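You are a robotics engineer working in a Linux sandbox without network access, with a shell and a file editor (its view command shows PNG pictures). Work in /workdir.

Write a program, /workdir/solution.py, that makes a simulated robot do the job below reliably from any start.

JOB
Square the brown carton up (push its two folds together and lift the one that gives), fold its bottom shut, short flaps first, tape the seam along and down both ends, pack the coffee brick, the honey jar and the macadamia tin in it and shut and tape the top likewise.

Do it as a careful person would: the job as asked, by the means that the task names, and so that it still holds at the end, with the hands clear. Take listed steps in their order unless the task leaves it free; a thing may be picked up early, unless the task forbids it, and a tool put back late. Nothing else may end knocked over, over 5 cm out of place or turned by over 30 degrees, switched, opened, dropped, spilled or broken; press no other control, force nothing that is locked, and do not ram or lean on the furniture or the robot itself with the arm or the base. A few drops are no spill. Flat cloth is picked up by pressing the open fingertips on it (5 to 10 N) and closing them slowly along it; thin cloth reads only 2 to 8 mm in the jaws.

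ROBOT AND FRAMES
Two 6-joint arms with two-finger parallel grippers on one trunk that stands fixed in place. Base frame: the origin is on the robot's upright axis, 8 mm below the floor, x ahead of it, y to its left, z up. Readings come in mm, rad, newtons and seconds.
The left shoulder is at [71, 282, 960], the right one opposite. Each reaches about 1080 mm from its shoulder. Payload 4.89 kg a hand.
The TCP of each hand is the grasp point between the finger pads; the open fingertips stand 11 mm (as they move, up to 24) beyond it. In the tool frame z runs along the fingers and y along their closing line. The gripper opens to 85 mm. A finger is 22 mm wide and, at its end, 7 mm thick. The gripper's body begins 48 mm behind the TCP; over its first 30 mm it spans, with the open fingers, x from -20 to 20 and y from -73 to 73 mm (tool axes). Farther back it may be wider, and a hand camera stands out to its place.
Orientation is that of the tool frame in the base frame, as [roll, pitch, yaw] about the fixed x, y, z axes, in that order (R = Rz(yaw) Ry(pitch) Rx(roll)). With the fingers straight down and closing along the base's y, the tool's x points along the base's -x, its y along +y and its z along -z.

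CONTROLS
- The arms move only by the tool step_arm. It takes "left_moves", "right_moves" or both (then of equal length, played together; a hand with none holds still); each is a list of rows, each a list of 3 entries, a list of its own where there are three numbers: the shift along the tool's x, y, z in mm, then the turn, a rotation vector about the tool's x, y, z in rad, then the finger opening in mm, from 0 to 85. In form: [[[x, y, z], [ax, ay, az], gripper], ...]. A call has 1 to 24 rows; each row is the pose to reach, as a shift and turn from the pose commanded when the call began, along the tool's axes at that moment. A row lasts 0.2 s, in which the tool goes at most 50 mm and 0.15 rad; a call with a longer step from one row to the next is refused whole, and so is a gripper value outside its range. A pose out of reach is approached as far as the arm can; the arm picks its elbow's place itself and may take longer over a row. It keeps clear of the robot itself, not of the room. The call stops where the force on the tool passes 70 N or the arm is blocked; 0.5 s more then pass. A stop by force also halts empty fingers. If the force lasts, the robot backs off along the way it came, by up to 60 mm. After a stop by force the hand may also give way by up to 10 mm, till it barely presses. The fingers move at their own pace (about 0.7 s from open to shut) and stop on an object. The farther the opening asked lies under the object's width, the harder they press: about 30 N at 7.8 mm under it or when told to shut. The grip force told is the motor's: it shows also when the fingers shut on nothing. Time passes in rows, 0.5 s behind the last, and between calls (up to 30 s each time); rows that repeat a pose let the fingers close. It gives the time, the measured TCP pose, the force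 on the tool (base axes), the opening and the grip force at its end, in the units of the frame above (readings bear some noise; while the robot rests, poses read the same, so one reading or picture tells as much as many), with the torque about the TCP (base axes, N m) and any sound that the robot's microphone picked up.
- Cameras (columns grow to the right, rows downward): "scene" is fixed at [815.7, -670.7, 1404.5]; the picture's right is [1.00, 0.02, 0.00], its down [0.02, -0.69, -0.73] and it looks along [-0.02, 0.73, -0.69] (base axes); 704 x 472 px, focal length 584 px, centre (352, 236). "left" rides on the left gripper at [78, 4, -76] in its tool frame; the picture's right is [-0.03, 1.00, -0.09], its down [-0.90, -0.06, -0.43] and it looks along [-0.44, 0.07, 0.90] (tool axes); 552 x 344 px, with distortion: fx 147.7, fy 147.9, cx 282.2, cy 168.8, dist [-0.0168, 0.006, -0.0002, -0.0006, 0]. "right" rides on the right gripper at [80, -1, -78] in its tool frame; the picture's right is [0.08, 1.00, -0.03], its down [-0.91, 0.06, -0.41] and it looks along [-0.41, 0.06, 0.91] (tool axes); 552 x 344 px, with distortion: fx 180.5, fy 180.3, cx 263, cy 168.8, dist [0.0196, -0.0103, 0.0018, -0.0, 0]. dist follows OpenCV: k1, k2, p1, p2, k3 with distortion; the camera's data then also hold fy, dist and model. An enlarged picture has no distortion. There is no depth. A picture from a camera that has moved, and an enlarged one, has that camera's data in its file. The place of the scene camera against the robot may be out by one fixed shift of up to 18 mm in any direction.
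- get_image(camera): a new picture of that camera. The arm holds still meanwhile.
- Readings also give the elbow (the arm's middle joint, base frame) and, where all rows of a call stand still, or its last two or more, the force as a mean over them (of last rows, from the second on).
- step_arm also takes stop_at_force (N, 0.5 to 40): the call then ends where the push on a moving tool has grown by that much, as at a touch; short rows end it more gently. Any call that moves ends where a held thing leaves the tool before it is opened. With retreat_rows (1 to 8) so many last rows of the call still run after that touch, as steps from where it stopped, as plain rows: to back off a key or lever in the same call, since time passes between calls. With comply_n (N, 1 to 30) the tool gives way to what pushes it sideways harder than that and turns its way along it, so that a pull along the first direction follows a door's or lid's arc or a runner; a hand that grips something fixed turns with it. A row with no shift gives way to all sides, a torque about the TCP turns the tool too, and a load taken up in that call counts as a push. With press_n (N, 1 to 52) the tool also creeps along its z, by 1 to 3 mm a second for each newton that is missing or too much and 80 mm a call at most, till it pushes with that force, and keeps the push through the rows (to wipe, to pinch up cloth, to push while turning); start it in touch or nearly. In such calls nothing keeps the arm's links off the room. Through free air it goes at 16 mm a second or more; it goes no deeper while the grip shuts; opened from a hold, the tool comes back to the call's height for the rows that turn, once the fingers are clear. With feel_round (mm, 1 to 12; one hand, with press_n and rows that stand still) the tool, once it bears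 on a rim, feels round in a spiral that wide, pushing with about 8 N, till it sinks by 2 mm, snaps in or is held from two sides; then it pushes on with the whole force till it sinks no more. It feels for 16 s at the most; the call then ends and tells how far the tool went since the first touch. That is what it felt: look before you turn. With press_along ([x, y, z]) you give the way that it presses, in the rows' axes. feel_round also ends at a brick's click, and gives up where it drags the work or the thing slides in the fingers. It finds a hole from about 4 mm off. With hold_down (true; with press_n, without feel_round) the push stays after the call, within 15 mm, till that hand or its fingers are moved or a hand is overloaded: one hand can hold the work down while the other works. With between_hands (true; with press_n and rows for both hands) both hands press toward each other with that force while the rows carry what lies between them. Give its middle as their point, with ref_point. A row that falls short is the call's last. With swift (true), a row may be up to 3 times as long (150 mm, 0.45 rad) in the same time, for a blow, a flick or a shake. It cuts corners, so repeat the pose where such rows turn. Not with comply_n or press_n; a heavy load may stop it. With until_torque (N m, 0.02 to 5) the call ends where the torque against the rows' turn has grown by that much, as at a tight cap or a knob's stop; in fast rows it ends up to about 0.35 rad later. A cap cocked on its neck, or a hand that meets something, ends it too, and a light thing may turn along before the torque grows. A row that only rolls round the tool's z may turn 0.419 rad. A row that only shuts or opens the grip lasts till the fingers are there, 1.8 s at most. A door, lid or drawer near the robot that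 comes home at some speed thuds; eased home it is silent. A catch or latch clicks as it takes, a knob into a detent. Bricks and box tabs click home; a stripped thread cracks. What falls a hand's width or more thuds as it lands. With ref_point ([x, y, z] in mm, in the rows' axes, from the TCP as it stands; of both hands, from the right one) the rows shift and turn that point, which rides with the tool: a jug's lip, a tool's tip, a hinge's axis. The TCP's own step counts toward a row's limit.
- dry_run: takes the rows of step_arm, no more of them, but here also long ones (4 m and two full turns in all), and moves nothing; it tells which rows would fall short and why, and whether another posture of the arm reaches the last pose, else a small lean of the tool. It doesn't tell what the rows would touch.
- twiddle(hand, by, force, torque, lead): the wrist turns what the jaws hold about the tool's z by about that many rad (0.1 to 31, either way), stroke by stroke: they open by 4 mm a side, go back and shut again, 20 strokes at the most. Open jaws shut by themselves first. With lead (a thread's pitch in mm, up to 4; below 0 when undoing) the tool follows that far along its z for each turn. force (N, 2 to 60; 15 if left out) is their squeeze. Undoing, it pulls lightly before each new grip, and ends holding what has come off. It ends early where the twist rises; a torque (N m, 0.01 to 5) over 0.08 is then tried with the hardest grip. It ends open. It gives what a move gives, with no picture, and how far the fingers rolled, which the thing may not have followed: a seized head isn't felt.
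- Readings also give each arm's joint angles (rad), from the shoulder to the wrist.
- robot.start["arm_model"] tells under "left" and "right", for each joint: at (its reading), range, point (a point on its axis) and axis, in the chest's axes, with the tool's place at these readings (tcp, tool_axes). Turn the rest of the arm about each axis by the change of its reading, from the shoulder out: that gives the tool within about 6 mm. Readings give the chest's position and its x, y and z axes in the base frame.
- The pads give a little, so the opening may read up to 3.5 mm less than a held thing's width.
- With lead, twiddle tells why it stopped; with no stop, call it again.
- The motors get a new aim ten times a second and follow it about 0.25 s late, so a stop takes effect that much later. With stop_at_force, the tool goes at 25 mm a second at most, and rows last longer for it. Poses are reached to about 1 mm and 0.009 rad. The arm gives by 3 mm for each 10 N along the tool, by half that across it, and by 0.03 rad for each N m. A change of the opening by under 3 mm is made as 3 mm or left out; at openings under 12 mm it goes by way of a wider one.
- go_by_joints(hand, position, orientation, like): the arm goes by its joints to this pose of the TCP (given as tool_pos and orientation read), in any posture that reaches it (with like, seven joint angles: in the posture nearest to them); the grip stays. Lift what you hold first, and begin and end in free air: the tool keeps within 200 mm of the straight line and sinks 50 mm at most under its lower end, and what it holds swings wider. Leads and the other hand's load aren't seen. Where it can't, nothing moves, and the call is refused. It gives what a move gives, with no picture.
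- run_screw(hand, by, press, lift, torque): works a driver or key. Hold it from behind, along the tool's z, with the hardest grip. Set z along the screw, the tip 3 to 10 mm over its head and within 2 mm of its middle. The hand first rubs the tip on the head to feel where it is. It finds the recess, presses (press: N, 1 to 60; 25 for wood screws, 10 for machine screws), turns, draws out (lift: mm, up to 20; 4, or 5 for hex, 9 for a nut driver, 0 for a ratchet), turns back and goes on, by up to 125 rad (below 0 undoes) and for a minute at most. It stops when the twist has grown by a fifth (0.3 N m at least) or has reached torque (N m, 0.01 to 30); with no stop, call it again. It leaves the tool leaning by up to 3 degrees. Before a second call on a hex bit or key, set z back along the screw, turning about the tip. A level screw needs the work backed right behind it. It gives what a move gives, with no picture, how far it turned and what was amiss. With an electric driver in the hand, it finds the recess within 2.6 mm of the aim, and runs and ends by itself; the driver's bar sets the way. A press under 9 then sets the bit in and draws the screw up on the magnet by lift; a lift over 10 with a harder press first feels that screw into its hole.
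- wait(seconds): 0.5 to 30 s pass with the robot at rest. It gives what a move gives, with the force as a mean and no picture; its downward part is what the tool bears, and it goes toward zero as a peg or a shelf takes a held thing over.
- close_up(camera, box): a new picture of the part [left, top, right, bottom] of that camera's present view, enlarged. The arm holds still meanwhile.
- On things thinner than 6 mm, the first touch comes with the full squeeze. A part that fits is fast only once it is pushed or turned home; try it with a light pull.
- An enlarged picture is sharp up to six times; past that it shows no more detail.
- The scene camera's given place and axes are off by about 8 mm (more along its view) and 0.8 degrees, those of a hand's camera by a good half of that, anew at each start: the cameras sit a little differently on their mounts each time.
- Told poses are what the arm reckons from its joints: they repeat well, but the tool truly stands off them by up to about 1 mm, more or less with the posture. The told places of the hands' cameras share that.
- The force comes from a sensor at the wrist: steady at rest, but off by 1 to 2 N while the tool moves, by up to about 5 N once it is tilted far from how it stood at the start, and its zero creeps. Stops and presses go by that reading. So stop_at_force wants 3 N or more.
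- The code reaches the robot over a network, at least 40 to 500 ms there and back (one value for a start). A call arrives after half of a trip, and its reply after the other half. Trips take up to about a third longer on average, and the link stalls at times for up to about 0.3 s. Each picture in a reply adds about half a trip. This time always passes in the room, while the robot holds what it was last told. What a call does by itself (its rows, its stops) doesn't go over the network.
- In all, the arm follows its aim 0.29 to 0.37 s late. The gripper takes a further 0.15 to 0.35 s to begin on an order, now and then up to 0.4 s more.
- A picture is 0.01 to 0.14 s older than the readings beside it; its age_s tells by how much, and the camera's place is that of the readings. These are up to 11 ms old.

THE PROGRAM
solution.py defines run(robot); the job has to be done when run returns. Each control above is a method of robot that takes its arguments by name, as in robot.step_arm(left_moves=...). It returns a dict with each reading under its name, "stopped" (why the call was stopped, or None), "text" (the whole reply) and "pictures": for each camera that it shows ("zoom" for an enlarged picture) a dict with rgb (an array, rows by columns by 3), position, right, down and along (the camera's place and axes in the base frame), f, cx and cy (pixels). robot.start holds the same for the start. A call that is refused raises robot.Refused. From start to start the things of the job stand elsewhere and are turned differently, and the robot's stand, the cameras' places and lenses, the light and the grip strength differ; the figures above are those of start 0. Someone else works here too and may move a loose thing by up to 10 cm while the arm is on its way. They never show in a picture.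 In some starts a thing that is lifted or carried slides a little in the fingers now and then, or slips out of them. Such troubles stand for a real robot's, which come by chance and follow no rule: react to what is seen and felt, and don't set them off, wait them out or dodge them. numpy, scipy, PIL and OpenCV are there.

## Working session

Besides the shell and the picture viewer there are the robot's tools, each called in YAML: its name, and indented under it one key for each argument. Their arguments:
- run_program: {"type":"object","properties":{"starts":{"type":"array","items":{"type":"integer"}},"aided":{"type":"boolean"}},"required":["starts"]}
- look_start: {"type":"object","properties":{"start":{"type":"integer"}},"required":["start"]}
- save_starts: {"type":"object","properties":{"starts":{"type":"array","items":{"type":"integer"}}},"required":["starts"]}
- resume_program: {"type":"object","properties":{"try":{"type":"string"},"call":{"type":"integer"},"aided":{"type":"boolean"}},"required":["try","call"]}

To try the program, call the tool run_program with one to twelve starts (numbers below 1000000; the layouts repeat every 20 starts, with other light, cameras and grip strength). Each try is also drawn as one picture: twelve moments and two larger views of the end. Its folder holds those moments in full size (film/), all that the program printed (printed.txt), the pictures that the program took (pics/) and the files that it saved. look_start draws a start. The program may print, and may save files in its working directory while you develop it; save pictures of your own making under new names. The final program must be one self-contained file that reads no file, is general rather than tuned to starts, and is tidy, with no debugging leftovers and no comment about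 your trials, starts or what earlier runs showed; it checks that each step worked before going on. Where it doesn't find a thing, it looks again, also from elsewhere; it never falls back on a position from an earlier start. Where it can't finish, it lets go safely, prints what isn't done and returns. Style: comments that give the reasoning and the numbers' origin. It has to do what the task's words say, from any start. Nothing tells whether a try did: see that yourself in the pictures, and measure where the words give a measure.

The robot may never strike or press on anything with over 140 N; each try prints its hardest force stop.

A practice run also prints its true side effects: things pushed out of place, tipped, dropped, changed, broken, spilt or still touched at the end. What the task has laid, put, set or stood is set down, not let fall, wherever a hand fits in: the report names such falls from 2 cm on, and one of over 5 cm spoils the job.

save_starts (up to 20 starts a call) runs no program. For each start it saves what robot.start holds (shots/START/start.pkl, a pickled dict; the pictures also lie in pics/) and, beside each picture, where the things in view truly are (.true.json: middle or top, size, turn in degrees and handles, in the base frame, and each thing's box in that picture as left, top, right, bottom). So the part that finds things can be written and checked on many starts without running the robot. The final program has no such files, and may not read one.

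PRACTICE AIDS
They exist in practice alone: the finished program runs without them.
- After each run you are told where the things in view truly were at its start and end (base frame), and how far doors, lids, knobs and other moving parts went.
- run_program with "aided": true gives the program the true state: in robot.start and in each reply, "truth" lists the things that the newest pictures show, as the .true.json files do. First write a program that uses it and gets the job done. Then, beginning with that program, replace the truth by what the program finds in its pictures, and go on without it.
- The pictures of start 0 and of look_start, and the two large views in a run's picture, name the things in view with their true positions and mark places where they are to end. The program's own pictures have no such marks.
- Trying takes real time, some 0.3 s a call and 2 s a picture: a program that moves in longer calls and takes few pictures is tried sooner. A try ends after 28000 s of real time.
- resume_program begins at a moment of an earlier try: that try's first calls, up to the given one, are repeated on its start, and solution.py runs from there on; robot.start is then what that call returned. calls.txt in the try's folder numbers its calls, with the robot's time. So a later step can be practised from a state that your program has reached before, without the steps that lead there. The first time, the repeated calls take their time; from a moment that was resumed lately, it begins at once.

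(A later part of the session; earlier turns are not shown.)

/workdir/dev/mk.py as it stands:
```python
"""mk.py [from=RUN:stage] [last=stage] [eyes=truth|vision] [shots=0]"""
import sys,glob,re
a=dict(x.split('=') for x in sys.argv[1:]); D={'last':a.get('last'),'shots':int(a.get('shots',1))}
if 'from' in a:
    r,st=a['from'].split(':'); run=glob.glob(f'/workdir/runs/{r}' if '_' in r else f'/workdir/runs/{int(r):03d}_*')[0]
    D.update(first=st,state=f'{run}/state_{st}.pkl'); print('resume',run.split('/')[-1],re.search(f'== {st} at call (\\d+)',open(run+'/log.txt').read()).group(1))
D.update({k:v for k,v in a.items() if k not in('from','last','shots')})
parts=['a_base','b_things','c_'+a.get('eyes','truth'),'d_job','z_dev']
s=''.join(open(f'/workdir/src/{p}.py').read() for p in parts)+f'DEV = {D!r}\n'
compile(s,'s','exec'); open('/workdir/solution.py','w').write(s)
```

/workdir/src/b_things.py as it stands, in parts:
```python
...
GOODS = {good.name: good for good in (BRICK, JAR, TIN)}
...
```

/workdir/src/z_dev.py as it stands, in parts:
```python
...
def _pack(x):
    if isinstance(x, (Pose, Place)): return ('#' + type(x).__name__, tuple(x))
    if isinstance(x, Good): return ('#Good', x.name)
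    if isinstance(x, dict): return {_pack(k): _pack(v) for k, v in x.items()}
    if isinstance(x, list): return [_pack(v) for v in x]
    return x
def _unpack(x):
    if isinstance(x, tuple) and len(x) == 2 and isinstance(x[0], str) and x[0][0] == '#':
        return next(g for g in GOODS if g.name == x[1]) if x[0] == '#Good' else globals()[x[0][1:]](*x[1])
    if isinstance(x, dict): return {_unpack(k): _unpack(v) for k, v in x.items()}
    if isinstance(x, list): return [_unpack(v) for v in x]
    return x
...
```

```bash
cd /workdir && sed -n 1,420p src/d_job.py
```

```text
# ----------------------------------------------------------------------------------- the job

FREE, TIGHT = HALF_LENGTH + 28, HALF_LENGTH - 4  # fingertips beside the end walls; 6 mm into each gives 14 N


def beside_ends(hand, height, pitch, reach):
    """Two fingertips before the middle of an end wall, pointing `pitch` below level, wrist leaning out."""
    side = SIDE[hand]
    pose = tips_at((side * reach, 0, height), attitude(90 - 90 * side, 22), 60, -1)
    return pose.turned(rot(X, 90 - pitch), height * Z)


def on_flap(inward, crease, angle, radius):
    """A point on the outer face of a flap that is folded `angle` towards `inward`."""
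    hinge = crease * Z - inward * (HALF_LENGTH if inward[0] else HALF_WIDTH)
    return hinge + rot(np.cross(Z, inward), angle) @ (radius * Z - BOARD / 2 * inward)


class Job:
    def __init__(self, robot):
        self.arms = Arms(robot)
        self.eyes = Eyes(self.arms)
        self.goods = {}  # those on the table, as last seen
        self.flat = None  # where the carton lies while it is flat
        self.carton = self.stance = None  # where and how it stands after that
        self.gun_home = None
        self.roller = None  # where the held gun's roller is, in the tool frame

    def spot(self, x, y, yaw=0):
        return Place(vec(x, y, self.eyes.table), yaw)

    @property
    def bench(self):
        """Where the carton is squared: all of it on the table, both folds in reach, clear of the gun."""
        gun = self.gun_home(GUN_OUTLINE)[:, 1].max()
        return self.spot(822, max(-70, gun + 255), -90)

    @property
    def stand(self):
        """Where it is turned over and packed."""
        return self.spot(790, max(-55, self.bench.o[1] - 20), -92)

    @property
    def box(self):
        """Where it is shut: askew, so that the gun reaches both ends and the arms pass each other."""
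        return self.spot(810, -25, -57)

    @property
    def crease(self):
        """The height of the upper flaps' hinges."""
        return self.stance.middle + WALL_HEIGHT / 2

    # ---------------------------------------------------------------- looking and recovering

    def overview(self, y, x=750):
        return self.spot(x, y)(Pose(340 * Z, attitude(180, 7), 85))

    def rest(self, *hands):
        self.arms.travel(**{hand: self.overview({'left': 270, 'right': -450}[hand]) for hand in hands})

    def search(self, what, hand, look, *arguments):
        """Look from where the hand is, then from other places above its side of the table."""
        found = look(hand, *arguments)
        for y, x in {'left': ((120, 790), (330, 690), (-40, 700)), 'right': ((-200, 780), (-600, 800), (-380, 660), (-40, 720))}[hand]:
            if not found:
                self.arms.travel(**{hand: self.overview(y, x)})
                found = look(hand, *arguments)
        if not found:
            raise Trouble(f'the {what} is nowhere to be seen')
        return found

    def find_good(self, name):
        self.goods[name] = self.search(name, 'left', self.eyes.good, name)
        return self.goods[name]

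    def find_carton(self, near, *stances):
        """Look down on the erected carton; note where it is, and in which of the stances."""
        arms = self.arms
        top = max(stance.top for stance in stances)
        here = arms.aim['right']
        arms.move(right=[within_reach('right', here.back(25).up(max(0, self.eyes.table + top + 20 - here.p[2])))])
        for x, y, height, lean in ((60, -30, 190, 8), (130, -60, 220, 12), (10, -70, 220, 5)):
            camera = near.yaw + wrap(-100 - near.yaw) / 2
            arms.travel(right=within_reach('right', Pose(near((x, y, min(top + height, 430))), attitude(camera, lean), 85)))
            for stance in stances:
                found = self.eyes.box('right', stance, near)
                if found:
                    self.carton, self.stance = found, stance
                    note('carton', found, near)
                    return
        raise Trouble('the carton does not stand as it should')

    def withdraw(self):
        """Take the hands out of the work, the left one first, as its arm may lie over the right one."""
        arms = self.arms
        for hand in HANDS:
            here = arms.aim[hand]
            if hand not in arms.holding:
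                here = here.grip(min(85, here.g + 10))
            arms.move(pace=SLOW, **{hand: [here, here.back(15).up(20)]})
            high = within_reach(hand, here.back(40).up(max(20, self.eyes.table + 290 - here.p[2])))
            arms.move(pace=STEADY, **{hand: [high]})
            if hand == 'left':
                arms.travel(left=self.overview(380, 800).up(50).grip(high.g))
            elif hand in arms.holding:
                self.return_gun()
        self.rest('right')
        if 'left' in arms.holding:
            self.park()
        self.rest('left')

    def persist(self, step, *arguments):
        """Do a step; where it goes wrong, draw back and begin it anew with a fresh look."""
        for _ in range(3):
            try:
                return step(*arguments)
            except Trouble as trouble:
                print(f'{step.__name__}: {trouble}; trying again')
                note('trouble', [f'{f.name}:{f.lineno}' for f in traceback.extract_tb(trouble.__traceback__)][1:]); shot()
                try:
                    self.withdraw()
                except Slipped:
                    self.withdraw()
        return step(*arguments)

    # ------------------------------------------------------------------------ getting ready

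    def survey(self):
        """Find the table's height by touching the flat carton, then the places of all things."""
        arms, eyes = self.arms, self.eyes
        arms.travel(left=self.overview(190), right=self.overview(-190))
        for hand in HANDS:
            eyes.calibrate(hand)
        flat = self.search('carton', 'right', eyes.flat)
        top = tips_at(flat((50, -30, FLAT_HEIGHT)), attitude(180), 60)
        arms.travel(right=top.up(22))
        eyes.table += arms.feel('right', top.up(-22)).p[2] - top.p[2]
        arms.travel(right=self.overview(flat.o[1]))
        self.flat = self.search('carton', 'right', eyes.flat)
        self.rest('right')
        self.gun_home, _ = self.search('tape gun', 'right', eyes.gun)
        for name in GOODS:
            self.find_good(name)
        note('table', eyes.table - _J['T']['honey jar']['foot_top_z'][0], self.flat, self.gun_home, [g.place for g in self.goods.values()])

    def in_the_way(self, good):
        """Whether a good would meet the carton, or a low hand with its camera, during the work."""
        zones = [(self.stand, 245), (self.box, 200)] + ([] if self.carton else [(self.flat, 195), (self.bench, 245)])
        for place, reach in zones:
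            x, y, _ = place.local(good.place.o)
            if x > -reach - good.length / 2 and abs(y) < 140 + good.length / 2:
                return True
        return False

    def clear_table(self):
        for name in sorted(self.goods, key=lambda name: -self.goods[name].place.o[1]):
            if self.in_the_way(self.find_good(name)):
                self.persist(self.put_aside, name)

    def fetch_carton(self):
        """Slide the flat carton to the bench under both hands: card holds better on the pads than on wood."""
        arms = self.arms
        goal = self.bench.shifted(15)
        for _ in range(4):
            arms.travel(left=self.overview(270), right=self.overview(self.flat.o[1] - 20, 790).up(-50))
            flat = self.flat = self.search('carton', 'right', self.eyes.flat)
            note('flat', flat, goal)
            if norm(flat.o - goal.o) < 12 and abs(flat.yaw - goal.yaw) < 4:
                return
            way = [flat.towards(goal, part) for part in steps(0, 1, 0.1)]
            holds = {}
            for hand, x in (('left', -130), ('right', 110)):
                camera = heading(SHOULDER[hand] - flat.o) - way[4].yaw
                options = [tips_at((x, -15, FLAT_HEIGHT), attitude(camera, lean), 40, np.sign(lean)) for lean in (0, 10, 20, 30)]
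                holds[hand] = next((hold for hold in options if reachable(hand, flat(hold).up(90), goal(hold).up(40))), options[-1])
            arms.travel(**{hand: flat(hold).back(50).up(40) for hand, hold in holds.items()})
            arms.move(**{hand: [flat(hold).up(6)] for hand, hold in holds.items()}, pace=SLOW)
            arms.press(HANDS, -Z, 12, {hand: arms.force(hand) for hand in HANDS}, 20)
            sink = {hand: arms.aim[hand].p[2] - flat(holds[hand]).p[2] for hand in HANDS}
            arms.move(**{hand: [place(holds[hand]).up(sink[hand]) for place in way] for hand in HANDS}, pace=SLOW)
            arms.move(**{hand: [arms.aim[hand].grip(50).up(60)] for hand in HANDS})
            self.flat = goal
        raise Trouble('the carton does not slide to the bench')

    # -------------------------------------------------------------------------------- goods

    def obstacles(self, but):
        things = [good for name, good in self.goods.items() if name != but]
        if self.carton:
            things.append(Thing('carton', 2 * HALF_LENGTH + 10, 2 * HALF_WIDTH + 10, self.stance.top, place=self.carton))
        return things

    def room(self, pose, but):
        """The least gap between a hand and what stands around it."""
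        points = np.vstack([hand_points(pose.back(distance)) for distance in (0, 30, 60)])
        heights = points[:, 2] - self.eyes.table
        gaps = [thing.distance(points[heights < thing.height + 10]).min(initial=99) for thing in self.obstacles(but)]
        return min(gaps, default=99) if heights.min() > 6 else 0

    def best_grasp(self, good, style=None):
        """The left hand's best grasp on a good; a `style` fixes its lean and its offset from the middle.

        A block far away can only be reached askew; the closing fingers turn it into line.
        """
        leans, offset = ([style[0]], style[1]) if style else ((0, 10, 20, 30, -10, -20, -30, -40, -50), 0)
        sways = [0] if style else (0, -10, 10, -20, 20)
        best, least = None, np.inf
        for lean, sway, camera in product(leans, sways, range(0, 360, 15)):
            askew = 0 if good.round else abs(wrap(camera, 180))
            R = attitude(camera, lean) @ rot(X, sway)
            point = max(35, good.round * (good.height - 14)) * Z - offset * rot(Z, camera) @ X
            pose = good.place(Pose(point, R, 85 if askew else good.width + 24))
            cost = abs(lean) + 2 * askew + 3 * abs(sway) + abs(roll_of('left', pose)) / 20
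            if askew <= (0 if style else 30) and cost < least and reachable('left', pose, pose.back(80).up(20)):
                room = self.room(pose, good.name)
                cost += 5 * max(0, 15 - room)
                if room > (8 if style else 2) and cost < least:
                    best, least = pose, cost
        return best

    def take(self, name, style=None):
        """Pick a good up, after a close look has shown it where the hand is heading."""
        arms = self.arms
        good = self.goods[name]
        for _ in range(4):
            grasp = self.best_grasp(good, style)
            if not grasp:
                raise Trouble(f'the {name} cannot be grasped where it is')
            self.fly(grasp.back(80).up(20))
            seen = self.eyes.good('left', name)
            if not seen:
                raise Trouble(f'the {name} is not where it was')
            shift, turn = seen.place.o - good.place.o, 0 if seen.round else wrap(seen.place.yaw - good.place.yaw, 180)
            settled = seen.round == good.round and norm(shift) < 12 and abs(turn) < 10
            grasp = grasp.turned(rot(Z, turn), good.place.o).moved(shift)
            good = self.goods[name] = seen
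            if settled:
                break
        else:
            raise Trouble(f'the {name} does not keep still')
        arms.move(left=[grasp.back(55)], pace=STEADY)
        arms.ease(left=[grasp])
        arms.grasp('left', good.width, 9)
        self.load = good, arms.aim['left']
        note('took', name, arms.pose('left').g, grasp.R[:, 2] * 57)
        arms.move(left=[arms.aim['left'].up(10), arms.aim['left'].back(60).up(40)], pace=STEADY)

    def fly(self, goal):
        """Bring the left hand to a pose, by a way high enough to clear the carton if it passes near."""
        arms = self.arms
        here = arms.aim['left']
        way = arms.swing('left', goal)
        if self.carton and min(norm((pose.p - self.carton.o)[:2]) for pose in [here] + way) < 260:
            level = self.eyes.table + self.stance.top + 70
            way = [pose.up(max(0, level - pose.p[2])) for pose in [here.grip(goal.g)] + way] + [goal]
        arms.move(left=[within_reach('left', pose) for pose in way[:-1]] + [goal])

    def park(self):
        """Set the good in the left hand on the nearest free place from which it can be packed."""
        arms = self.arms
        good, held = self.load
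        options = []
        for x, y, camera in product(range(730, 920, 20), range(195, 340, 20), (180, 150, 210, 90, 270)):
            turn = wrap(camera - heading(held.R[:, 0]))
            there = good._replace(place=self.spot(x, y, camera))
            pose = held.turned(rot(Z, turn), good.place.o).moved(there.place.o - good.place.o)
            if not self.in_the_way(there) and reachable('left', pose, pose.up(85), pose.back(80).up(25)):
                gap = min([thing.distance(there.place.o)[0] - good.length / 2 for thing in self.obstacles(good.name)] + [40])
                room = min(self.room(pose.grip(good.width + 24), good.name), gap, 20)
                options.append((norm(there.place.o - good.place.o) + abs(camera - 180) - 5 * gap - 30 * room, there, pose))
        _, there, pose = min(options, key=lambda option: option[0])
        self.fly(pose.up(85))
        arms.move(left=[pose.up(20)], pace=SLOW)
        arms.feel('left', pose.up(-10))
        arms.release('left', good.width + 20)
        arms.move(left=[arms.aim['left'].back(50), arms.aim['left'].back(80).up(20)])
        self.goods[good.name] = there
        note('parked', there.place, _J['T'][good.name]['centre'])

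    def put_aside(self, name):
        self.find_good(name)
        self.take(name)
        self.park()
        self.fly(self.overview(190))

    # ----------------------------------------------------------------------------- squaring

    def square(self):
        """Push the two folds together and lift the right one, then bend the creases far enough to stay."""
        arms = self.arms
        tube = self.flat.shifted(-FLAT_LENGTH / 2)  # a frame at the left fold

        def left_fold(shift=0, lean=0):
            return tube(tips_at((shift, 0, 2 + 2 * FINGER * sin(lean)), attitude(180, lean), 60, -1)).up(lift['left'])

        def right_fold(angle, shift=0):
            # Past 30 degrees the fingertips move to 12 mm under the fold, so as not to slip over it.
            radius = np.interp(angle, (30, 65), (SHORT_WALL, 138))
            x = LONG_WALL + (SHORT_WALL if angle < 90 else radius) * cos(angle) + 3 * sin(angle)
            height = max(2, radius * sin(angle) + np.interp(angle, (30, 65), (-3, 3)))
            return tube(tips_at((x + shift, 0, height), attitude(0), 60, -1)).up(lift['right'])

        lift = dict.fromkeys(HANDS, 0)
        beside = {'left': left_fold(-14), 'right': right_fold(0, 14)}
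        arms.travel(**{hand: pose.up(90) for hand, pose in beside.items()})
        arms.move(**{hand: [pose.up(16)] for hand, pose in beside.items()}, pace=STEADY)
        for hand, pose in beside.items():  # the folds are 9 mm high, so each hand feels for the table
            lift[hand] = arms.feel(hand, pose.up(-10)).p[2] + 2 - pose.p[2]
            arms.aim[hand] = pose.up(lift[hand])
        note('lift', lift)
        if max(lift.values()) > 6:
            raise Trouble('a hand came down on the carton')
        # Each arm gives 2.2 N/mm, and the flat carton only opens under about 50 N.
        plan = ((0, -14), (0, 24), (10, 24), (15, 17), (20, 11), (30, 5), (45, 2.5), (60, 1.5))
        for angle, overlap in plan:
            arms.move(left=[left_fold(overlap)], right=[right_fold(angle, -overlap)], pace=5)
        # The left hand leans away from the rising wall, and both move on so that it needs no more room.
        plan = ((65, 12, 8), (75, 32, 18), (90, 60, 27))
        arms.move(left=[left_fold(shift - 2, lean) for _, shift, lean in plan],
                  right=[right_fold(angle, shift) for angle, shift, _ in plan], pace=SLOW)
        tube = tube.shifted(60)
        arms.move(right=[right_fold(angle) for angle in steps(90, 22, 12)], pace=STEADY)
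        pin = tube(tips_at((117, -118, BOARD), attitude(-90, 42), 34, 1))
        outside = pin.moved(tube.R @ vec(0, -45, 10))
        clear = left_fold(-20, 27).up(150)
        arms.move(left=[left_fold(-20, 27).up(10), clear] + arms.swing('left', outside.up(150).moved(tube.R @ vec(-40, -20, 0)), clear))
        arms.move(left=[outside, pin.up(8)], pace=STEADY)
        arms.press(['left'], -Z, 20, {'left': arms.force('left')}, 25)
        arms.move(right=[right_fold(angle) for angle in steps(22, 135, 10)], pace=SLOW)
        note('bent')
        arms.call('wait', seconds=10)
        arms.move(right=[right_fold(angle) for angle in steps(135, 60, 10)], pace=SLOW)
        arms.move(left=[pin.up(8), outside], right=[right_fold(60, 20)], pace=STEADY)
        arms.move(left=[outside.moved(tube.R @ vec(x, -20, 90)) for x in (-40, -220)])
        note('free')
        self.find_carton(tube.shifted(LONG_WALL / 2), TUBE)

    # ------------------------------------------------------------- moving the erected carton

    def by_the_ends(self, *poses, pace=STEADY):
        """Move both hands through (place, height, pitch, reach) poses beside the end walls."""
        self.arms.move(pace=pace, **{hand: [place(beside_ends(hand, *rest)) for place, *rest in poses]
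                                     for hand in HANDS})

    def squeeze(self, place):
        return (self.arms.force('right') - self.arms.force('left')) @ place.R[:, 0] / 2

    def clasp(self, height, pitch):
        """Take the carton between the hands.  Two fingertips on each end wall square it and centre it."""
        arms, place = self.arms, self.carton
        arms.travel(**{hand: within_reach(hand, place(beside_ends(hand, self.stance.top + 50, 70, FREE + 20))) for hand in HANDS})
        self.by_the_ends((place, height + 30, pitch, FREE + 15), (place, height, pitch, FREE))
        zero = self.squeeze(place)
        self.by_the_ends((place, height, pitch, TIGHT), pace=5)
        note('clasped', self.squeeze(place) - zero)
        if self.squeeze(place) - zero < 5:
            raise Trouble('the carton is not between the hands')

    def let_go(self, place, height, pitch):
        self.by_the_ends((place, height, pitch, TIGHT + 10), (place, height, pitch, FREE), pace=SLOW)
        self.by_the_ends((place, height + 40, 80, FREE + 20))

    def quarter_turn(self, before, after):
        """Turn the carton's near side up and set it on the stand."""
        arms, goal = self.arms, self.stand
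        low = 24  # any flatter, and the forearms come down on the table's edge
        high = 162  # its corners swing on a radius of 149 mm
        for _ in range(3):
            self.find_carton(self.carton, self.stance, *({before, after} - {self.stance}))
            if self.stance == after:
                return
            self.clasp(before.middle, low)
            way = [(self.carton.towards(goal, part), high, low + 90 * part, TIGHT) for part in np.linspace(0, 1, 15)]
            self.carton, self.stance = goal, after
            self.by_the_ends(*way)
            zero = sum(arms.force(hand)[2] for hand in HANDS)
            for height in after.middle + np.arange(9, -12, -2.5):
                self.by_the_ends((goal, height, low + 90, TIGHT), pace=SLOW)
                if sum(arms.force(hand)[2] for hand in HANDS) - zero > 4:
                    break
            note('down', height)
            self.let_go(goal, height + 1, low + 90)
        raise Trouble('the carton does not turn')

    def slide_to(self, goal):
        """Slide the standing carton until it is seen at that place."""
        height = self.stance.middle + 15
        for tolerance in (3, 4, 5, 6):
            if norm(self.carton.o - goal.o) < tolerance and abs(self.carton.yaw - goal.yaw) < 2.5:
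                return
            self.clasp(height, 85)
            self.by_the_ends(*[(self.carton.towards(goal, part), height + 1, 85, TIGHT) for part in steps(0, 1, 0.15)], pace=SLOW)
            self.let_go(goal, height, 85)
            self.find_carton(goal, self.stance)
        raise Trouble('the carton does not stay where it is put')

    def stand_up(self):
        self.persist(self.quarter_turn, TUBE, OPEN_ON_FLAPS)

    def turn_over(self):
        self.persist(self.quarter_turn, SHUT_ON_FLAPS, ON_SIDE)
        self.persist(self.quarter_turn, ON_SIDE, OPEN_ON_BOTTOM)

    # ------------------------------------------------------------------------------ packing

    def pack(self):
        self.arms.move(left=[self.carton(beside_ends('left', 250, 80, FREE + 40))])
        for name in GOODS:
            self.persist(self.pack_good, name)

    def pack_good(self, name):
        """Set a good in its slot: the brick across the middle, the jar and the tin at the ends.

        With its camera the hand is 155 mm deep.  It fits across the carton only when it leans towards
        the camera and holds the brick near one end.
        """
        arms = self.arms
        arms.travel(left=self.overview(190), right=self.stand(Pose(vec(250, -20, 400), attitude(0, 22), 85)))
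```

```bash
cd /workdir && sed -n 420,640p src/d_job.py
```

```text
        arms.travel(left=self.overview(190), right=self.stand(Pose(vec(250, -20, 400), attitude(0, 22), 85)))
        lean, offset = style = (19, 33) if name == BRICK.name else (15, 0)
        if not self.best_grasp(self.find_good(name), style):
            self.put_aside(name)
        self.take(name, style)
        held = self.load[1]

        def hand(x, y, lift, camera, lean=lean):
            return Pose(vec(x, y, held.p[2] - self.eyes.table + 2 * BOARD + lift), attitude(camera, lean), held.g)

        slot = SLOTS[name]
        if slot:
            way = [hand(x, 0, lift, 180 * (slot > 0)) for x, lift in ((min(slot, 40), 195), (min(slot, 40), 110), (slot, 70), (slot, 25))]
        else:
            way = [hand(0, 44, 195, -90, 8), hand(0, 46, 130, -90, 8), hand(0, 50, 65, -90, 8), hand(0, 51, 25, -90)]
        self.fly(self.carton(way[0]))
        seen = self.eyes.box('right', self.stance, self.carton)
        if not seen or norm(seen.o - self.carton.o) > 6:
            raise Trouble('the carton has moved')
        way = [self.carton(pose) for pose in way]
        arms.picture('left')
        arms.ease(left=way[1:])
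        note('in')
        down = arms.feel('left', way[-1].up(-38))
        arms.move(left=[down.up(1)], pace=SLOW)
        arms.release('left', held.g + 19)
        arms.move(left=[pose.grip(held.g + 19) for pose in way[::-1]], pace=STEADY)
        self.eyes.good('left', name)
        note('packed', down.p[2] - way[-1].p[2] + 25, self.carton.local(vec(*_J['T'][name]['centre'])))
        del self.goods[name]
        self.rest('left')
        self.find_carton(self.carton, self.stance)

    # -------------------------------------------------------------------------------- flaps

    def shut(self):
        self.slide_to(self.box)
        self.fold_flaps()

    def fold_flaps(self):
        """Fold the upper flaps in, short ones first; the left hand ends holding the long ones down.

        Folded card springs half way back, so one hand always keeps what has been gained.
        """
        arms, box, crease = self.arms, self.box, self.crease
        low = crease - BOARD  # the short flaps hinge one board lower

        def pusher(angle, gap=0):
            # Leaning 40 degrees, the fingertips lie flat on the flap at 50; else one of their edges leads.
            outward = rot(Y, angle) @ -X
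            point = on_flap(X, low, angle, 54) + (gap + FINGER * abs(sin(angle - 50))) * outward
            return box(tips_at(point, attitude(180, 40), 70))

        def holder(angle, gap=0):
            # One finger folds the right flap; wide open, the other then comes down on the left one.
            point = on_flap(-X, low, angle, 60) + vec(gap - 42.5 - 3 * sin(angle), -26, 0)
            return box(tips_at(point, attitude(-90, -2), 85))

        def pinch(angle, opening=0):
            # By the flap's end, so that the gripper's body stays beside the carton.
            hinge = vec(-93, HALF_WIDTH, crease)
            return box(Pose(hinge + 48 * Z, attitude(180, 58), opening).turned(rot(X, angle), hinge))

        def poke(angle, gap=0, x=-22, opening=85):
            outward = rot(X, -angle) @ -Y
            point = on_flap(Y, crease, angle, 54) + (gap + FINGER * abs(sin(angle - 65))) * outward + x * X
            return box(tips_at(point, attitude(-90, 25), opening))

        def straddle(angle, gap=0):
            point = on_flap(-Y, crease, angle, 56) + vec(-72, gap - 18 - 3 * sin(angle), 0)
            return box(tips_at(point, attitude(180, 45), 36, 1))

        arms.travel(left=pusher(0, 25), right=holder(0, 15).up(45))
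        arms.move(left=[pusher(0, 12)], right=[holder(0, 12)], pace=STEADY)
        arms.move(left=[pusher(a) for a in steps(-5, 45, 5)], right=[holder(a) for a in steps(-5, 45, 5)], pace=SLOW)
        note('A45')
        arms.move(left=[pusher(a) for a in steps(45, 92, 6)], pace=SLOW)
        arms.move(right=[holder(a) for a in steps(45, 95, 6)], pace=SLOW)
        arms.move(left=[pusher(92).back(40), pusher(92).back(90).up(30)], pace=STEADY)
        note('A held')

        arms.move(left=[pinch(0, 30).back(70)])
        arms.move(left=[pinch(0, 30)], pace=SLOW)
        note('B', arms.set_grip('left', 0))
        arms.move(left=[pinch(a) for a in steps(0, 59, 4)], pace=SLOW)
        note('B62')

        arms.move(right=[holder(95).up(20), holder(95).up(100)], pace=STEADY)
        arms.move(right=[poke(0, 25).up(40), poke(0, 12)])
        arms.move(right=[poke(a) for a in steps(-5, 45, 6)], pace=SLOW)
        note('C45')
        arms.move(right=[poke(a) for a in steps(45, 88, 6)], pace=SLOW)
        # The right finger stays put while the left one comes over and makes room for the other hand.
        arms.move(right=[poke(88, 0, 20.5 - g / 2, g) for g in steps(85, 25, 10)], pace=SLOW)
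        arms.move(right=[poke(90, -7, 8, 25)], pace=SLOW)
        note('C pressed')

        arms.move(left=[pinch(a) for a in steps(59, 32, 6)], pace=STEADY)
        arms.set_grip('left', 24)
        arms.move(left=[pinch(32, 24).back(60), straddle(25, 14).up(45), straddle(25, 14)], pace=STEADY)
        arms.move(left=[straddle(a) for a in steps(20, 90, 6)] + [straddle(90).up(-13)], pace=SLOW)
        arms.move(right=[arms.aim['right'].up(60)], pace=STEADY)
        note('held')

    # --------------------------------------------------------------------------------- tape

    def gun_grasp(self, place):
        """The grasp on the lying gun, turned a little where the last joint would meet its end stop."""
        grasp = place(Pose(GUN_GRIP, GUN_HOLD, 55))
        for turn in sorted(range(-15, 16), key=abs):
            pose = grasp.turned(rot(Z, turn), grasp.p)
            if reachable('right', pose, pose.back(100)) and roll_of('right', pose) * roll_of('right', pose.back(100)) > 0:
                return pose
        raise Trouble('the tape gun is out of reach')

    def take_gun(self):
        arms = self.arms
        self.rest('right')
        place, upright = self.search('tape gun', 'right', self.eyes.gun)
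        for _ in range(4):
            arms.travel(right=self.gun_grasp(place).back(100).up(130))
            arms.travel(right=self.gun_grasp(place).back(80))
            seen, before = self.eyes.gun('right'), place
            if not seen:
                raise Trouble('the tape gun is not where it was')
            place = seen[0]
            if norm(place.o - before.o) < 15:
                break
        grasp = self.gun_grasp(place)
        arms.travel(right=grasp.back(70))
        arms.ease(right=[grasp])
        arms.grasp('right', GUN_HANDLE, GUN_HANDLE)
        self.gun_home = place
        held = arms.aim['right']
        arms.move(right=[held.up(50), held.back(100).up(170)], pace=STEADY)
        self.roller = self.eyes.roller()

    def return_gun(self):
        arms = self.arms
        grasp = self.gun_grasp(self.gun_home).grip(0)
        arms.travel(right=grasp.back(100).up(170))
        arms.move(right=[grasp.up(50)])
        arms.move(right=[grasp.up(15)], pace=SLOW)
        arms.feel('right', grasp.up(-10))
        arms.release('right', 55)
        arms.move(right=[arms.aim['right'].back(70), arms.aim['right'].back(100).up(130)], pace=STEADY)
        self.eyes.gun('right')
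        note('gun back', self.gun_home, _J['T']['red tape gun']['centre'], _J['T']['red tape gun']['yaw'])
        self.rest('right')

    def gun_at(self, x, height, tilt, skew=0):
        """The right hand with the roller there on the seam, to roll leftwards, the handle `tilt` ahead of upright."""
        R = rot(Z, skew) @ rot(Y, -tilt) @ np.column_stack([-Z, X, -Y]) @ GUN_HOLD
        return self.box(Pose(vec(x, 0, height) - R @ self.roller, R, 0))

    def roll(self, way, newtons, *points):
        """Press the roller on at the first (x, height, tilt) and roll it through the others."""
        arms = self.arms
        way = self.box.R @ way
        arms.move(right=[self.gun_at(*points[0]).moved(-9 * way)], pace=STEADY)
        self.roller = self.eyes.roller()
        poses = [self.gun_at(*point) for point in points]
        arms.move(right=[poses[0].moved(-7 * way)] * 3, pace=SLOW)
        zero = {'right': arms.force('right')}
        depth = -2
        log = []
        for pose in poses:
            arms.move(right=[pose.moved(depth * way)] * 3, pace=6)
            arms.press(['right'], way, newtons, zero, 25, stiffness=2)
            depth = (arms.aim['right'].p - pose.p) @ way
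            log.append(f"{depth:.0f}/{arms.heard.count('rip')}")
        note('roll', log, np.round(arms.readings['right_torque'] @ self.box.R * 10))

    def lay_tape(self):
        arms, box, crease, gun_at = self.arms, self.box, self.crease, self.gun_at
        top, end = crease + BOARD / 2 + ROLLER_RADIUS, HALF_LENGTH + BOARD / 2 + ROLLER_RADIUS
        self.take_gun()
        arms.heard.clear()
        arms.travel(right=gun_at(200, 150, -35))
        arms.move(right=[gun_at(end + 25, crease - 50, -48)])
        self.roll(-X, 5.6, *[(end, crease - down, -48) for down in (50, 35, 20, 6)])
        arms.move(right=[gun_at(end + 8, crease, -45), gun_at(end, top + 10, -15)], pace=STEADY)
        self.roll(-Z, 8, *[(x, top, 0) for x in (103, 70, 35, 0)])
        hold = arms.aim['left'].grip(arms.aim['left'].g + 10)
        arms.move(left=[hold.up(30), hold.up(60).back(60), box(Pose(vec(-330, 230, crease + 220), attitude(-135, 12), 60))])
        self.roll(-Z, 7, (0, top, 0), (-35, top, 5), (-70, top, 12), (-95, top, 20))
        arms.move(right=[gun_at(-104, top + 8, 25), gun_at(-end, top + 6, 50, 10), gun_at(-end - 14, crease, 68, 14)], pace=STEADY)
        hold = box(tips_at((-25, -25, crease + BOARD / 2), attitude(-115, 12), 60, 1))
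        arms.move(left=[hold.up(200).moved(box.R @ vec(-60, 60, 0)), hold.up(150), hold.up(40)])
        arms.move(left=[hold.up(-10)], pace=SLOW)
        self.roll(X, 6.5, *[(-end + 3, crease - down, 68, 14) for down in (6, 20, 34, 46)])
        arms.move(right=[gun_at(-end - 3, crease - 46, 68, 14)], pace=SLOW)
        arms.move(left=[hold.grip(70).up(130)], pace=STEADY)

    def cut_tape(self):
        arms, box, crease, gun_at = self.arms, self.box, self.crease, self.gun_at
        top, end = crease + BOARD / 2 + ROLLER_RADIUS, HALF_LENGTH + BOARD / 2 + ROLLER_RADIUS
        hold = box(tips_at((-70, 55, crease + BOARD / 2), attitude(130, 55), 30, 1))
        arms.travel(left=hold.up(70).back(30))
        arms.move(left=[hold.up(8)], pace=STEADY)
        arms.press(['left'], -Z, 18, {'left': arms.force('left')}, 25)
        arms.heard.clear()
        arms.move(right=[gun_at(-end - 4, crease - 48, tilt, 14) for tilt in steps(68, 32, 6)], pace=STEADY)
        for gap in range(1, -15, -3):
            if 'snap' not in arms.heard:
                arms.move(right=[gun_at(-end - gap, crease - 48, 32, 14)] * 2, pace=SLOW)
                note('cut', gap)
        arms.move(right=[gun_at(-end - 20, crease - 45, 32, 14)], pace=SLOW)
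        hold = hold.grip(40)
        arms.move(left=[hold.up(30), hold.up(60).back(70), box(Pose(vec(-330, 230, crease + 220), attitude(170, 20), 60))], pace=STEADY)
        arms.move(right=[gun_at(-end - 20, top + 40, 20), gun_at(140, top + 40, -20), gun_at(200, 150, -35)])
        self.return_gun()
        arms.picture('left')
        self.rest('left')
        self.find_carton(box, SHUT_ON_FLAPS if self.stance.middle > 100 else SHUT_ON_BOTTOM)

    STEPS = ('survey', 'clear_table', 'fetch_carton', 'square', 'stand_up', 'shut', 'lay_tape', 'cut_tape', 'turn_over', 'pack', 'shut2', 'lay_tape2', 'cut_tape2')
```

run_program:
  starts: [11,0]
  aided: true

```text
start 11: the program crashed; ended at 0 s after 0 calls; force stops 0; side effects: none; picture: runs/051_start11/film.png
truly, at the start (base frame, mm): brown carton middle [839.0, -120.0, 734.0], turned -87.0 degrees; coffee brick middle [837.0, 145.0, 757.0], turned 69.0 degrees; brown carton inside top [794.0, -122.0, 811.0], turned -87.0 degrees; honey jar middle [736.0, 98.0, 765.0], turned -69.0 degrees; macadamia tin middle [984.0, 182.0, 761.0], turned 29.0 degrees; brown carton back bottom flap middle [758.0, -274.0, 743.0], turned to 0.0 degrees (shut 90.0, open 0.0); brown carton right bottom flap middle [764.0, -304.0, 737.0], turned to -0.0 degrees (shut 90.0, open 0.0); brown carton back wall middle [847.0, -270.0, 743.0], turned to 178.0 degrees (shut 90.0, open 0.0); brown carton front bottom flap middle [750.0, -125.0, 734.0], turned to 0.0 degrees (shut 90.0, open 0.0); brown carton right wall middle [848.0, -300.0, 737.0], turned to 2.0 degrees (shut 90.0, open 0.0); brown carton left bottom flap middle [753.0, -94.0, 740.0], turned to 0.0 degrees (shut 90.0, open 0.0); brown carton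 left wall middle [837.0, -90.0, 740.0], turned to 2.0 degrees (shut 90.0, open 0.0); brown carton right top flap middle [933.0, -295.0, 737.0], turned to -0.0 degrees (shut 90.0, open 0.0); brown carton back top flap middle [936.0, -265.0, 743.0], turned to 0.0 degrees (shut 90.0, open 0.0)
truly, at the end (base frame, mm): brown carton middle [839.0, -120.0, 734.0], turned -87.0 degrees; coffee brick middle [837.0, 145.0, 757.0], turned 69.0 degrees; brown carton inside top [794.0, -122.0, 811.0], turned -87.0 degrees; honey jar middle [736.0, 98.0, 765.0], turned -69.0 degrees; macadamia tin middle [984.0, 182.0, 761.0], turned 29.0 degrees; brown carton back bottom flap middle [758.0, -274.0, 743.0], turned to 0.0 degrees (shut 90.0, open 0.0); brown carton right bottom flap middle [764.0, -304.0, 737.0], turned to -0.0 degrees (shut 90.0, open 0.0); brown carton back wall middle [847.0, -270.0, 743.0], turned to 178.0 degrees (shut 90.0, open 0.0); brown carton front bottom flap middle [750.0, -125.0, 734.0], turned to 0.0 degrees (shut 90.0, open 0.0); brown carton right wall middle [848.0, -300.0, 737.0], turned to 2.0 degrees (shut 90.0, open 0.0); brown carton left bottom flap middle [753.0, -94.0, 740.0], turned to 0.0 degrees (shut 90.0, open 0.0); brown carton left wall middle [837.0, -90.0, 740.0], turned to 2.0 degrees (shut 90.0, open 0.0); brown carton right top flap middle [933.0, -295.0, 737.0], turned to -0.0 degrees (shut 90.0, open 0.0); brown carton back top flap middle [936.0, -265.0, 743.0], turned to 0.0 degrees (shut 90.0, open 0.0)
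truly, parts that move: brown carton back bottom flap turns from 90 (shut) to 0 (open) degrees: 0 at the start, 0 to 0 on the way, 0 at the end; brown carton right bottom flap turns from 90 (shut) to 0 (open) degrees: -0 at the start, -0 to -0 on the way, -0 at the end; brown carton back wall turns from 90 (shut) to 0 (open) degrees: 178 at the start, 178 to 178 on the way, 178 at the end; brown carton front bottom flap turns from 90 (shut) to 0 (open) degrees: 0 at the start, 0 to 0 on the way, 0 at the end; brown carton right wall turns from 90 (shut) to 0 (open) degrees: 2 at the start, 2 to 2 on the way, 2 at the end; brown carton left bottom flap turns from 90 (shut) to 0 (open) degrees: 0 at the start, 0 to 0 on the way, 0 at the end; brown carton left wall turns from 90 (shut) to 0 (open) degrees: 2 at the start, 2 to 2 on the way, 2 at the end; brown carton right top flap turns from 90 (shut) to 0 (open) degrees: -0 at the start, -0 to -0 on the way, -0 at the end
Traceback (most recent call last):
  File "solution.py", line 1128, in run
    pickle.dump(_pack(dict(n=_J['n'], T=_J['T'], job={k: v for k, v in job.__dict__.items() if k not in ('arms', 'eyes')}, eyes={k: v for k, v in job.eyes.__dict__.items() if k != 'arms'},
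                ~~~~~^^^^^^^^^^^^^^^^^^^^^^^^^^^^^^^^^^^^^^^^^^^^^^^^^^^^^^^^^^^^^^^^^^^^^^^^^^^^^^^^^^^^^^^^^^^^^^^^^^^^^^^^^^^^^^^^^^^^^^^^^^^^^^^^^^^^^^^^^^^^^^^^^^^^^^^^^^^^^^^^^^^^^^^
  File "solution.py", line 1109, in _pack
    if isinstance(x, Good): return ('#Good', x.name)
                     ^^^^
NameError: name 'Good' is not defined

start 0: the program crashed; ended at 0 s after 0 calls; force stops 0; side effects: none; picture: runs/051_start0/film.png
truly, at the start (base frame, mm): coffee brick middle [751.0, 225.0, 773.0], turned 48.0 degrees; brown carton inside top [784.0, -52.0, 826.0], turned -98.0 degrees; honey jar middle [999.0, 219.0, 781.0], turned 106.0 degrees; macadamia tin middle [791.0, 84.0, 777.0], turned -27.0 degrees; brown carton back bottom flap middle [718.0, -194.0, 759.0], turned to 0.0 degrees (shut 90.0, open 0.0); brown carton right bottom flap middle [718.0, -224.0, 752.0], turned to -0.0 degrees (shut 90.0, open 0.0); brown carton front bottom flap middle [740.0, -45.0, 749.0], turned to 0.0 degrees (shut 90.0, open 0.0); brown carton back wall middle [806.0, -207.0, 759.0], turned to 178.0 degrees (shut 90.0, open 0.0); brown carton left bottom flap middle [749.0, -16.0, 756.0], turned to 0.0 degrees (shut 90.0, open 0.0); brown carton right wall middle [802.0, -237.0, 752.0], turned to 2.0 degrees (shut 90.0, open 0.0)
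truly, at the end (base frame, mm): coffee brick middle [751.0, 225.0, 773.0], turned 48.0 degrees; brown carton inside top [784.0, -52.0, 826.0], turned -98.0 degrees; honey jar middle [999.0, 219.0, 781.0], turned 106.0 degrees; macadamia tin middle [791.0, 84.0, 777.0], turned -27.0 degrees; brown carton back bottom flap middle [718.0, -194.0, 759.0], turned to 0.0 degrees (shut 90.0, open 0.0); brown carton right bottom flap middle [718.0, -224.0, 752.0], turned to -0.0 degrees (shut 90.0, open 0.0); brown carton front bottom flap middle [740.0, -45.0, 749.0], turned to 0.0 degrees (shut 90.0, open 0.0); brown carton back wall middle [806.0, -207.0, 759.0], turned to 178.0 degrees (shut 90.0, open 0.0); brown carton left bottom flap middle [749.0, -16.0, 756.0], turned to 0.0 degrees (shut 90.0, open 0.0); brown carton right wall middle [802.0, -237.0, 752.0], turned to 2.0 degrees (shut 90.0, open 0.0)
truly, parts that move: brown carton back bottom flap turns from 90 (shut) to 0 (open) degrees: 0 at the start, 0 to 0 on the way, 0 at the end; brown carton right bottom flap turns from 90 (shut) to 0 (open) degrees: -0 at the start, -0 to -0 on the way, -0 at the end; brown carton front bottom flap turns from 90 (shut) to 0 (open) degrees: 0 at the start, 0 to 0 on the way, 0 at the end; brown carton back wall turns from 90 (shut) to 0 (open) degrees: 178 at the start, 178 to 178 on the way, 178 at the end; brown carton left bottom flap turns from 90 (shut) to 0 (open) degrees: 0 at the start, 0 to 0 on the way, 0 at the end; brown carton right wall turns from 90 (shut) to 0 (open) degrees: 2 at the start, 2 to 2 on the way, 2 at the end
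Traceback (most recent call last):
  File "solution.py", line 1128, in run
    pickle.dump(_pack(dict(n=_J['n'], T=_J['T'], job={k: v for k, v in job.__dict__.items() if k not in ('arms', 'eyes')}, eyes={k: v for k, v in job.eyes.__dict__.items() if k != 'arms'},
                ~~~~~^^^^^^^^^^^^^^^^^^^^^^^^^^^^^^^^^^^^^^^^^^^^^^^^^^^^^^^^^^^^^^^^^^^^^^^^^^^^^^^^^^^^^^^^^^^^^^^^^^^^^^^^^^^^^^^^^^^^^^^^^^^^^^^^^^^^^^^^^^^^^^^^^^^^^^^^^^^^^^^^^^^^^^^
  File "solution.py", line 1109, in _pack
    if isinstance(x, Good): return ('#Good', x.name)
                     ^^^^
NameError: name 'Good' is not defined
```

```bash
cd /workdir && python3 - <<'E'
s=open('src/z_dev.py').read()
s=s.replace("""    if isinstance(x, (Pose, Place)): return ('#' + type(x).__name__, tuple(x))
    if isinstance(x, Good): return ('#Good', x.name)
""","""    if isinstance(x, tuple) and hasattr(x, '_fields'): return ('#' + type(x).__name__, [_pack(v) for v in x])
    if isinstance(x, tuple): return tuple(_pack(v) for v in x)
""")
s=s.replace("""        return next(g for g in GOODS if g.name == x[1]) if x[0] == '#Good' else globals()[x[0][1:]](*x[1])
""","""        return globals()[x[0][1:]](*[_unpack(v) for v in x[1]])
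    if isinstance(x, tuple): return tuple(_unpack(v) for v in x)
""")
open('src/z_dev.py','w').write(s)
E
python3 dev/mk.py shots=1; cat dev/fake.py | head -60; cat dev/lib.py | head -80
```

```text
"offline check of reach and clearance for all rows: fake.py layouts..."
import sys; sys.path.insert(0,'/workdir/dev')
import geo,lib,lay,traceback,os,pickle
exec(''.join(open(f'/workdir/src/{p}.py').read() for p in('a_base','b_things','c_truth')))
src=re.sub(r'(?m)^( +)note\(.*$',r'\1pass',open('/workdir/src/d_job.py').read())
exec(compile(src,'d_job','exec'))
GUN={0:(895,-400,-35),2:(860,-355,-25),11:(920,-537,17),12:(840,-560,50),15:(990,-490,54),18:(1080,-560,10)}
if os.path.exists('/workdir/state/guns.pkl'): GUN.update(pickle.load(open('/workdir/state/guns.pkl','rb')))
note=shot=lambda *a:None
FULL=len(sys.argv)<=3
def move(self,left=(),right=(),pace=FAST,touch=None):
    rows=self.rows({'left':list(left),'right':list(right)},pace); self.t+=0.2*len(rows)+0.8
    if touch==4: rows=rows[:len(rows)*(1 if stage=='survey' else 2)//(2 if stage=='survey' else 3)]
    f=[x for x in traceback.extract_stack() if x.filename=='d_job']; w=f'{f[-1].name}:{f[-1].lineno}'+(f'<{f[-2].lineno}' if len(f)>1 and f[-2].name!='persist' else '')
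    for r in rows[::-1][::2 if pace>20 else 6]:
        C={}
        for h in HANDS:
            rec('stretch',-stretch(h,r[h]),w+h[0]); rec('roll',-abs(roll_of(h,r[h])),w+h[0])
            if not FULL and stage[:3] in('lay','cut','shu') and 'gun' not in w: continue
            C[h]=geo.caps(h,r[h].p,r[h].R); cam=r[h].p+r[h].R@vec(84,0,-92)
            rec('table',geo.table(C[h][:6]+[('cam',cam,cam,20)],ZT,580)[0],w+h[0]); rec('owncam',geo.gap([('c',cam,cam,20)],C[h][2:4])[0],w+h[0])
            if not any(x.name in('take','park') for x in f) and h not in self.holding:
                P=np.vstack([hand_points(r[h])]+[geo.seg(a,b,4)+d*rr for n,a,b,rr in C[h][2:7] for d in(-Z,X,Y)])
                for g in list(job.goods.values())+[Thing('gun',108,108,58,True,gunp.shifted(36,7)),Thing('h',130,22,50,False,gunp.shifted(-88,-20))]*('gun' not in w):
                    rec('things',g.distance(P[P[:,2]<ZT+g.height+5]).min(initial=99),w+h[0]+g.name[:3])
        if len(C)<2: continue
        if 'right' in self.holding:
            G=geo.guncaps(r['right'].p,r['right'].R); C['right']+=G
            if pace>30: rec('guntable',geo.table(G,ZT)[0],w)
        g=geo.gap(*C.values()); rec('gap',g[0],w+' '+g[1])
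    self.aim=dict(rows[-1])
    return touch==4
def rec(k,v,w): REC.setdefault(k,{}); REC[k][w]=min(REC[k].get(w,(1e9,)),(v,s))
def set_grip(s,h,g): s.aim[h]=s.aim[h].grip(g); return 3.6
Arms.move=move; Arms.press=lambda *a,**k:None; Arms.call=lambda *a,**k:None; Arms.picture=lambda s,c:None; Arms.set_grip=set_grip; Arms.t=0
_pose=Arms.pose; Arms.pose=lambda s,h:s.aim[h] if hasattr(s,'aim') else _pose(s,h)
Job.squeeze=lambda j,p:-norm(j.arms.aim['left'].p-j.arms.aim['right'].p)
Job.persist=lambda j,f,*a:f(*a)
Job.expect=lambda *a:None
class R: pass
REC={}
for s in map(int,sys.argv[1:]):
    T=lay.things(s); A,u,ZT=lay.carton(T); R.start=pickle.load(open(f'/workdir/shots/{s}/start.pkl','rb')); _J={'T':T}
    job=Job(R); E=job.eyes; E.table=ZT; t=T.get('red tape gun') or lay.things(s+20).get('red tape gun'); gunp=job.spot(*(GUN.get(s) or (t and (*t['centre'][:2],t['yaw'])) or (900,-560,0)))
    E.flat=lambda h:job.flat or Place(A+180*u,heading(u)); E.box=lambda h,st,near:near
    E.gun=lambda h:(gunp,True); E.good=lambda h,n,*a:job.goods.get(n) or GOODS[n]._replace(place=job.spot(*T[n]['centre'][:2],T[n]['yaw']))
    for stage in Job.STEPS:
        try: getattr(job,stage.rstrip("2"))()
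        except Exception as e: print(s,stage,repr(e),[x.lineno for x in traceback.extract_tb(e.__traceback__)]); 
    print(s,'t',int(job.arms.t),end='; ')
print()
for k,d in REC.items(): print(k,' | '.join(f'{abs(v) if k in("stretch","roll") else v:.3g} {w} L{l}' for w,(v,l) in sorted(d.items(),key=lambda x:x[1])[:7 if k=='stretch' else 5]))
import numpy as np, cv2, json, pickle, os
from scipy.spatial.transform import Rotation as Rot
np.set_printoptions(precision=1, suppress=True, linewidth=160)
X,Y,Z=np.eye(3)
def V(*a): return np.array(a,float)
def unit(v): v=np.asarray(v,float); return v/np.linalg.norm(v)
def rot(axis,deg): return Rot.from_rotvec(unit(axis)*np.radians(deg)).as_matrix()
def rv(R): return Rot.from_matrix(R).as_rotvec()
def frame(z,y):
    z=unit(z); y=unit(np.asarray(y,float)-z*np.dot(y,z)); return np.column_stack([np.cross(y,z),y,z])
DOWN=frame(-Z,Y)
class Kin:
    def __init__(s,m,chest):
        i=[0,1,3,4,5,6]
        s.q0=np.array(m['at'])[i]; s.lim=np.array(m['range'])[i]
        s.pt=np.array(m['point'])[i]+chest; s.ax=np.array([unit(a) for a in np.array(m['axis'])[i]])
        s.tcp=np.array(m['tcp'])+chest; s.R=Rot.from_matrix(np.array(m['tool_axes']).T).as_matrix()
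    def fk(s,q):
        R=np.eye(3); t=np.zeros(3); P=[];A=[]
        Rs=Rot.from_rotvec(s.ax*(q-s.q0)[:,None]).as_matrix()
        for k in range(6):
            P.append(R@s.pt[k]+t); A.append(R@s.ax[k])
            t=t+R@(s.pt[k]-Rs[k]@s.pt[k]); R=R@Rs[k]
        return R@s.tcp+t,R@s.R,np.array(P),np.array(A)
    def ik(s,p,R,q,n=60):
        q=np.array(q,float)
        for _ in range(n):
            p1,R1,P,A=s.fk(q)
            e=np.r_[(p-p1)/300,rv(R@R1.T)]
            if np.linalg.norm(e)<1e-4: break
            J=np.vstack([np.cross(A,p1-P).T/300,A.T])
            d=J.T@np.linalg.solve(J@J.T+1e-4*np.eye(6),e)
            q=np.clip(q+d*min(1,0.3/np.abs(d).max()),s.lim[:,0],s.lim[:,1])
        return q,np.linalg.norm(e)*300
class Bot:
    def __init__(s,robot):
        s.r=robot; s.last=robot.start; s.cmd={}; s.g={}; s.n=0; s.T={}
        for h in('left','right'): s.sync(h); s.g[h]=min(85,max(0,s.last[h+'_grip_width']))
        s.note(robot.start); s.verbose=True; s.loose=True; s.watch=['brown carton']
    def note(s,r):
        s.last={**s.last,**r}
        for t in r.get('truth',[]) or []: s.T[t['name'].replace('brown carton ','')]=t
    def pose(s,h): return V(*s.last[h+'_tool_pos']),Rot.from_euler('xyz',s.last[h+'_orientation']).as_matrix()
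    def force(s,h): return V(*s.last[h+'_wrist_force'])
    def sync(s,h): s.cmd[h]=s.pose(h)
    def call(s,name,**k):
        r=getattr(s.r,name)(**k); s.n+=1; s.note(r); return r
    def dense(s,h,way,step,turn):
        p,R=s.cmd[h]; g=s.g[h]; out=[]
        for w in way:
            p1=p if w[0] is None else np.asarray(w[0],float); R1=R if len(w)<2 or w[1] is None else w[1]; g1=g if len(w)<3 or w[2] is None else w[2]
            out.append((p,R,p1,R1,g1,max(1,int(np.ceil(max(np.linalg.norm(p1-p)/step,np.linalg.norm(rv(R.T@R1))/turn)-1e-6)))))
            p,R,g=p1,R1,g1
        return out
    def go(s,left=None,right=None,step=40,turn=0.12,tag='',**opt):
        ways={h:s.dense(h,w,step,turn) for h,w in(('left',left),('right',right)) if w}
        m=max(len(w) for w in ways.values()); rows={h:[] for h in ways}
        for i in range(m):
            n=max(w[i][5] for w in ways.values() if i<len(w))
            for h,w in ways.items():
                if i>=len(w): rows[h]+=[rows[h][-1]]*n; continue
                p,R,p1,R1,g,_=w[i]; d=rv(R.T@R1)
                rows[h]+=[(p+(p1-p)*k/n,R@Rot.from_rotvec(d*k/n).as_matrix(),g) for k in range(1,n+1)]
        N=len(next(iter(rows.values())))
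        for a in range(0,N,24):
            k=dict(opt)
            for h in rows:
                p,R=s.cmd[h]
                k[h+'_moves']=[[(R.T@(p1-p)).tolist(),rv(R.T@R1).tolist(),float(g)] for p1,R1,g in rows[h][a:a+24]]
            r=s.call('step_arm',**k)
            for h in rows:
                p1,R1,g=rows[h][a:a+24][-1]; s.cmd[h]=(p1,R1); s.g[h]=g
            if s.verbose: s.show(tag,rows)
            if 'out of reach' in r['text']: raise RuntimeError(r['text'][-400:])
            if r['stopped'] or 'press_n' in opt:
                for h in rows: s.sync(h)
                if r['stopped'] and 'held thing left' in r['stopped'] and s.loose:
                    print('  (held thing left; go on)'); rest={h:[w for w in rows[h][a:]] for h in rows}
                    h0=max(rest,key=lambda h:np.linalg.norm(rest[h][-1][0]-rest[h][0][0])); i=int(np.argmin([np.linalg.norm(w[0]-s.cmd[h0][0]) for w in rest[h0][:24]]))
                    return s.go(step=step*1.5,turn=turn*1.2,**{h:rest[h][i:] for h in rest},**opt)
```

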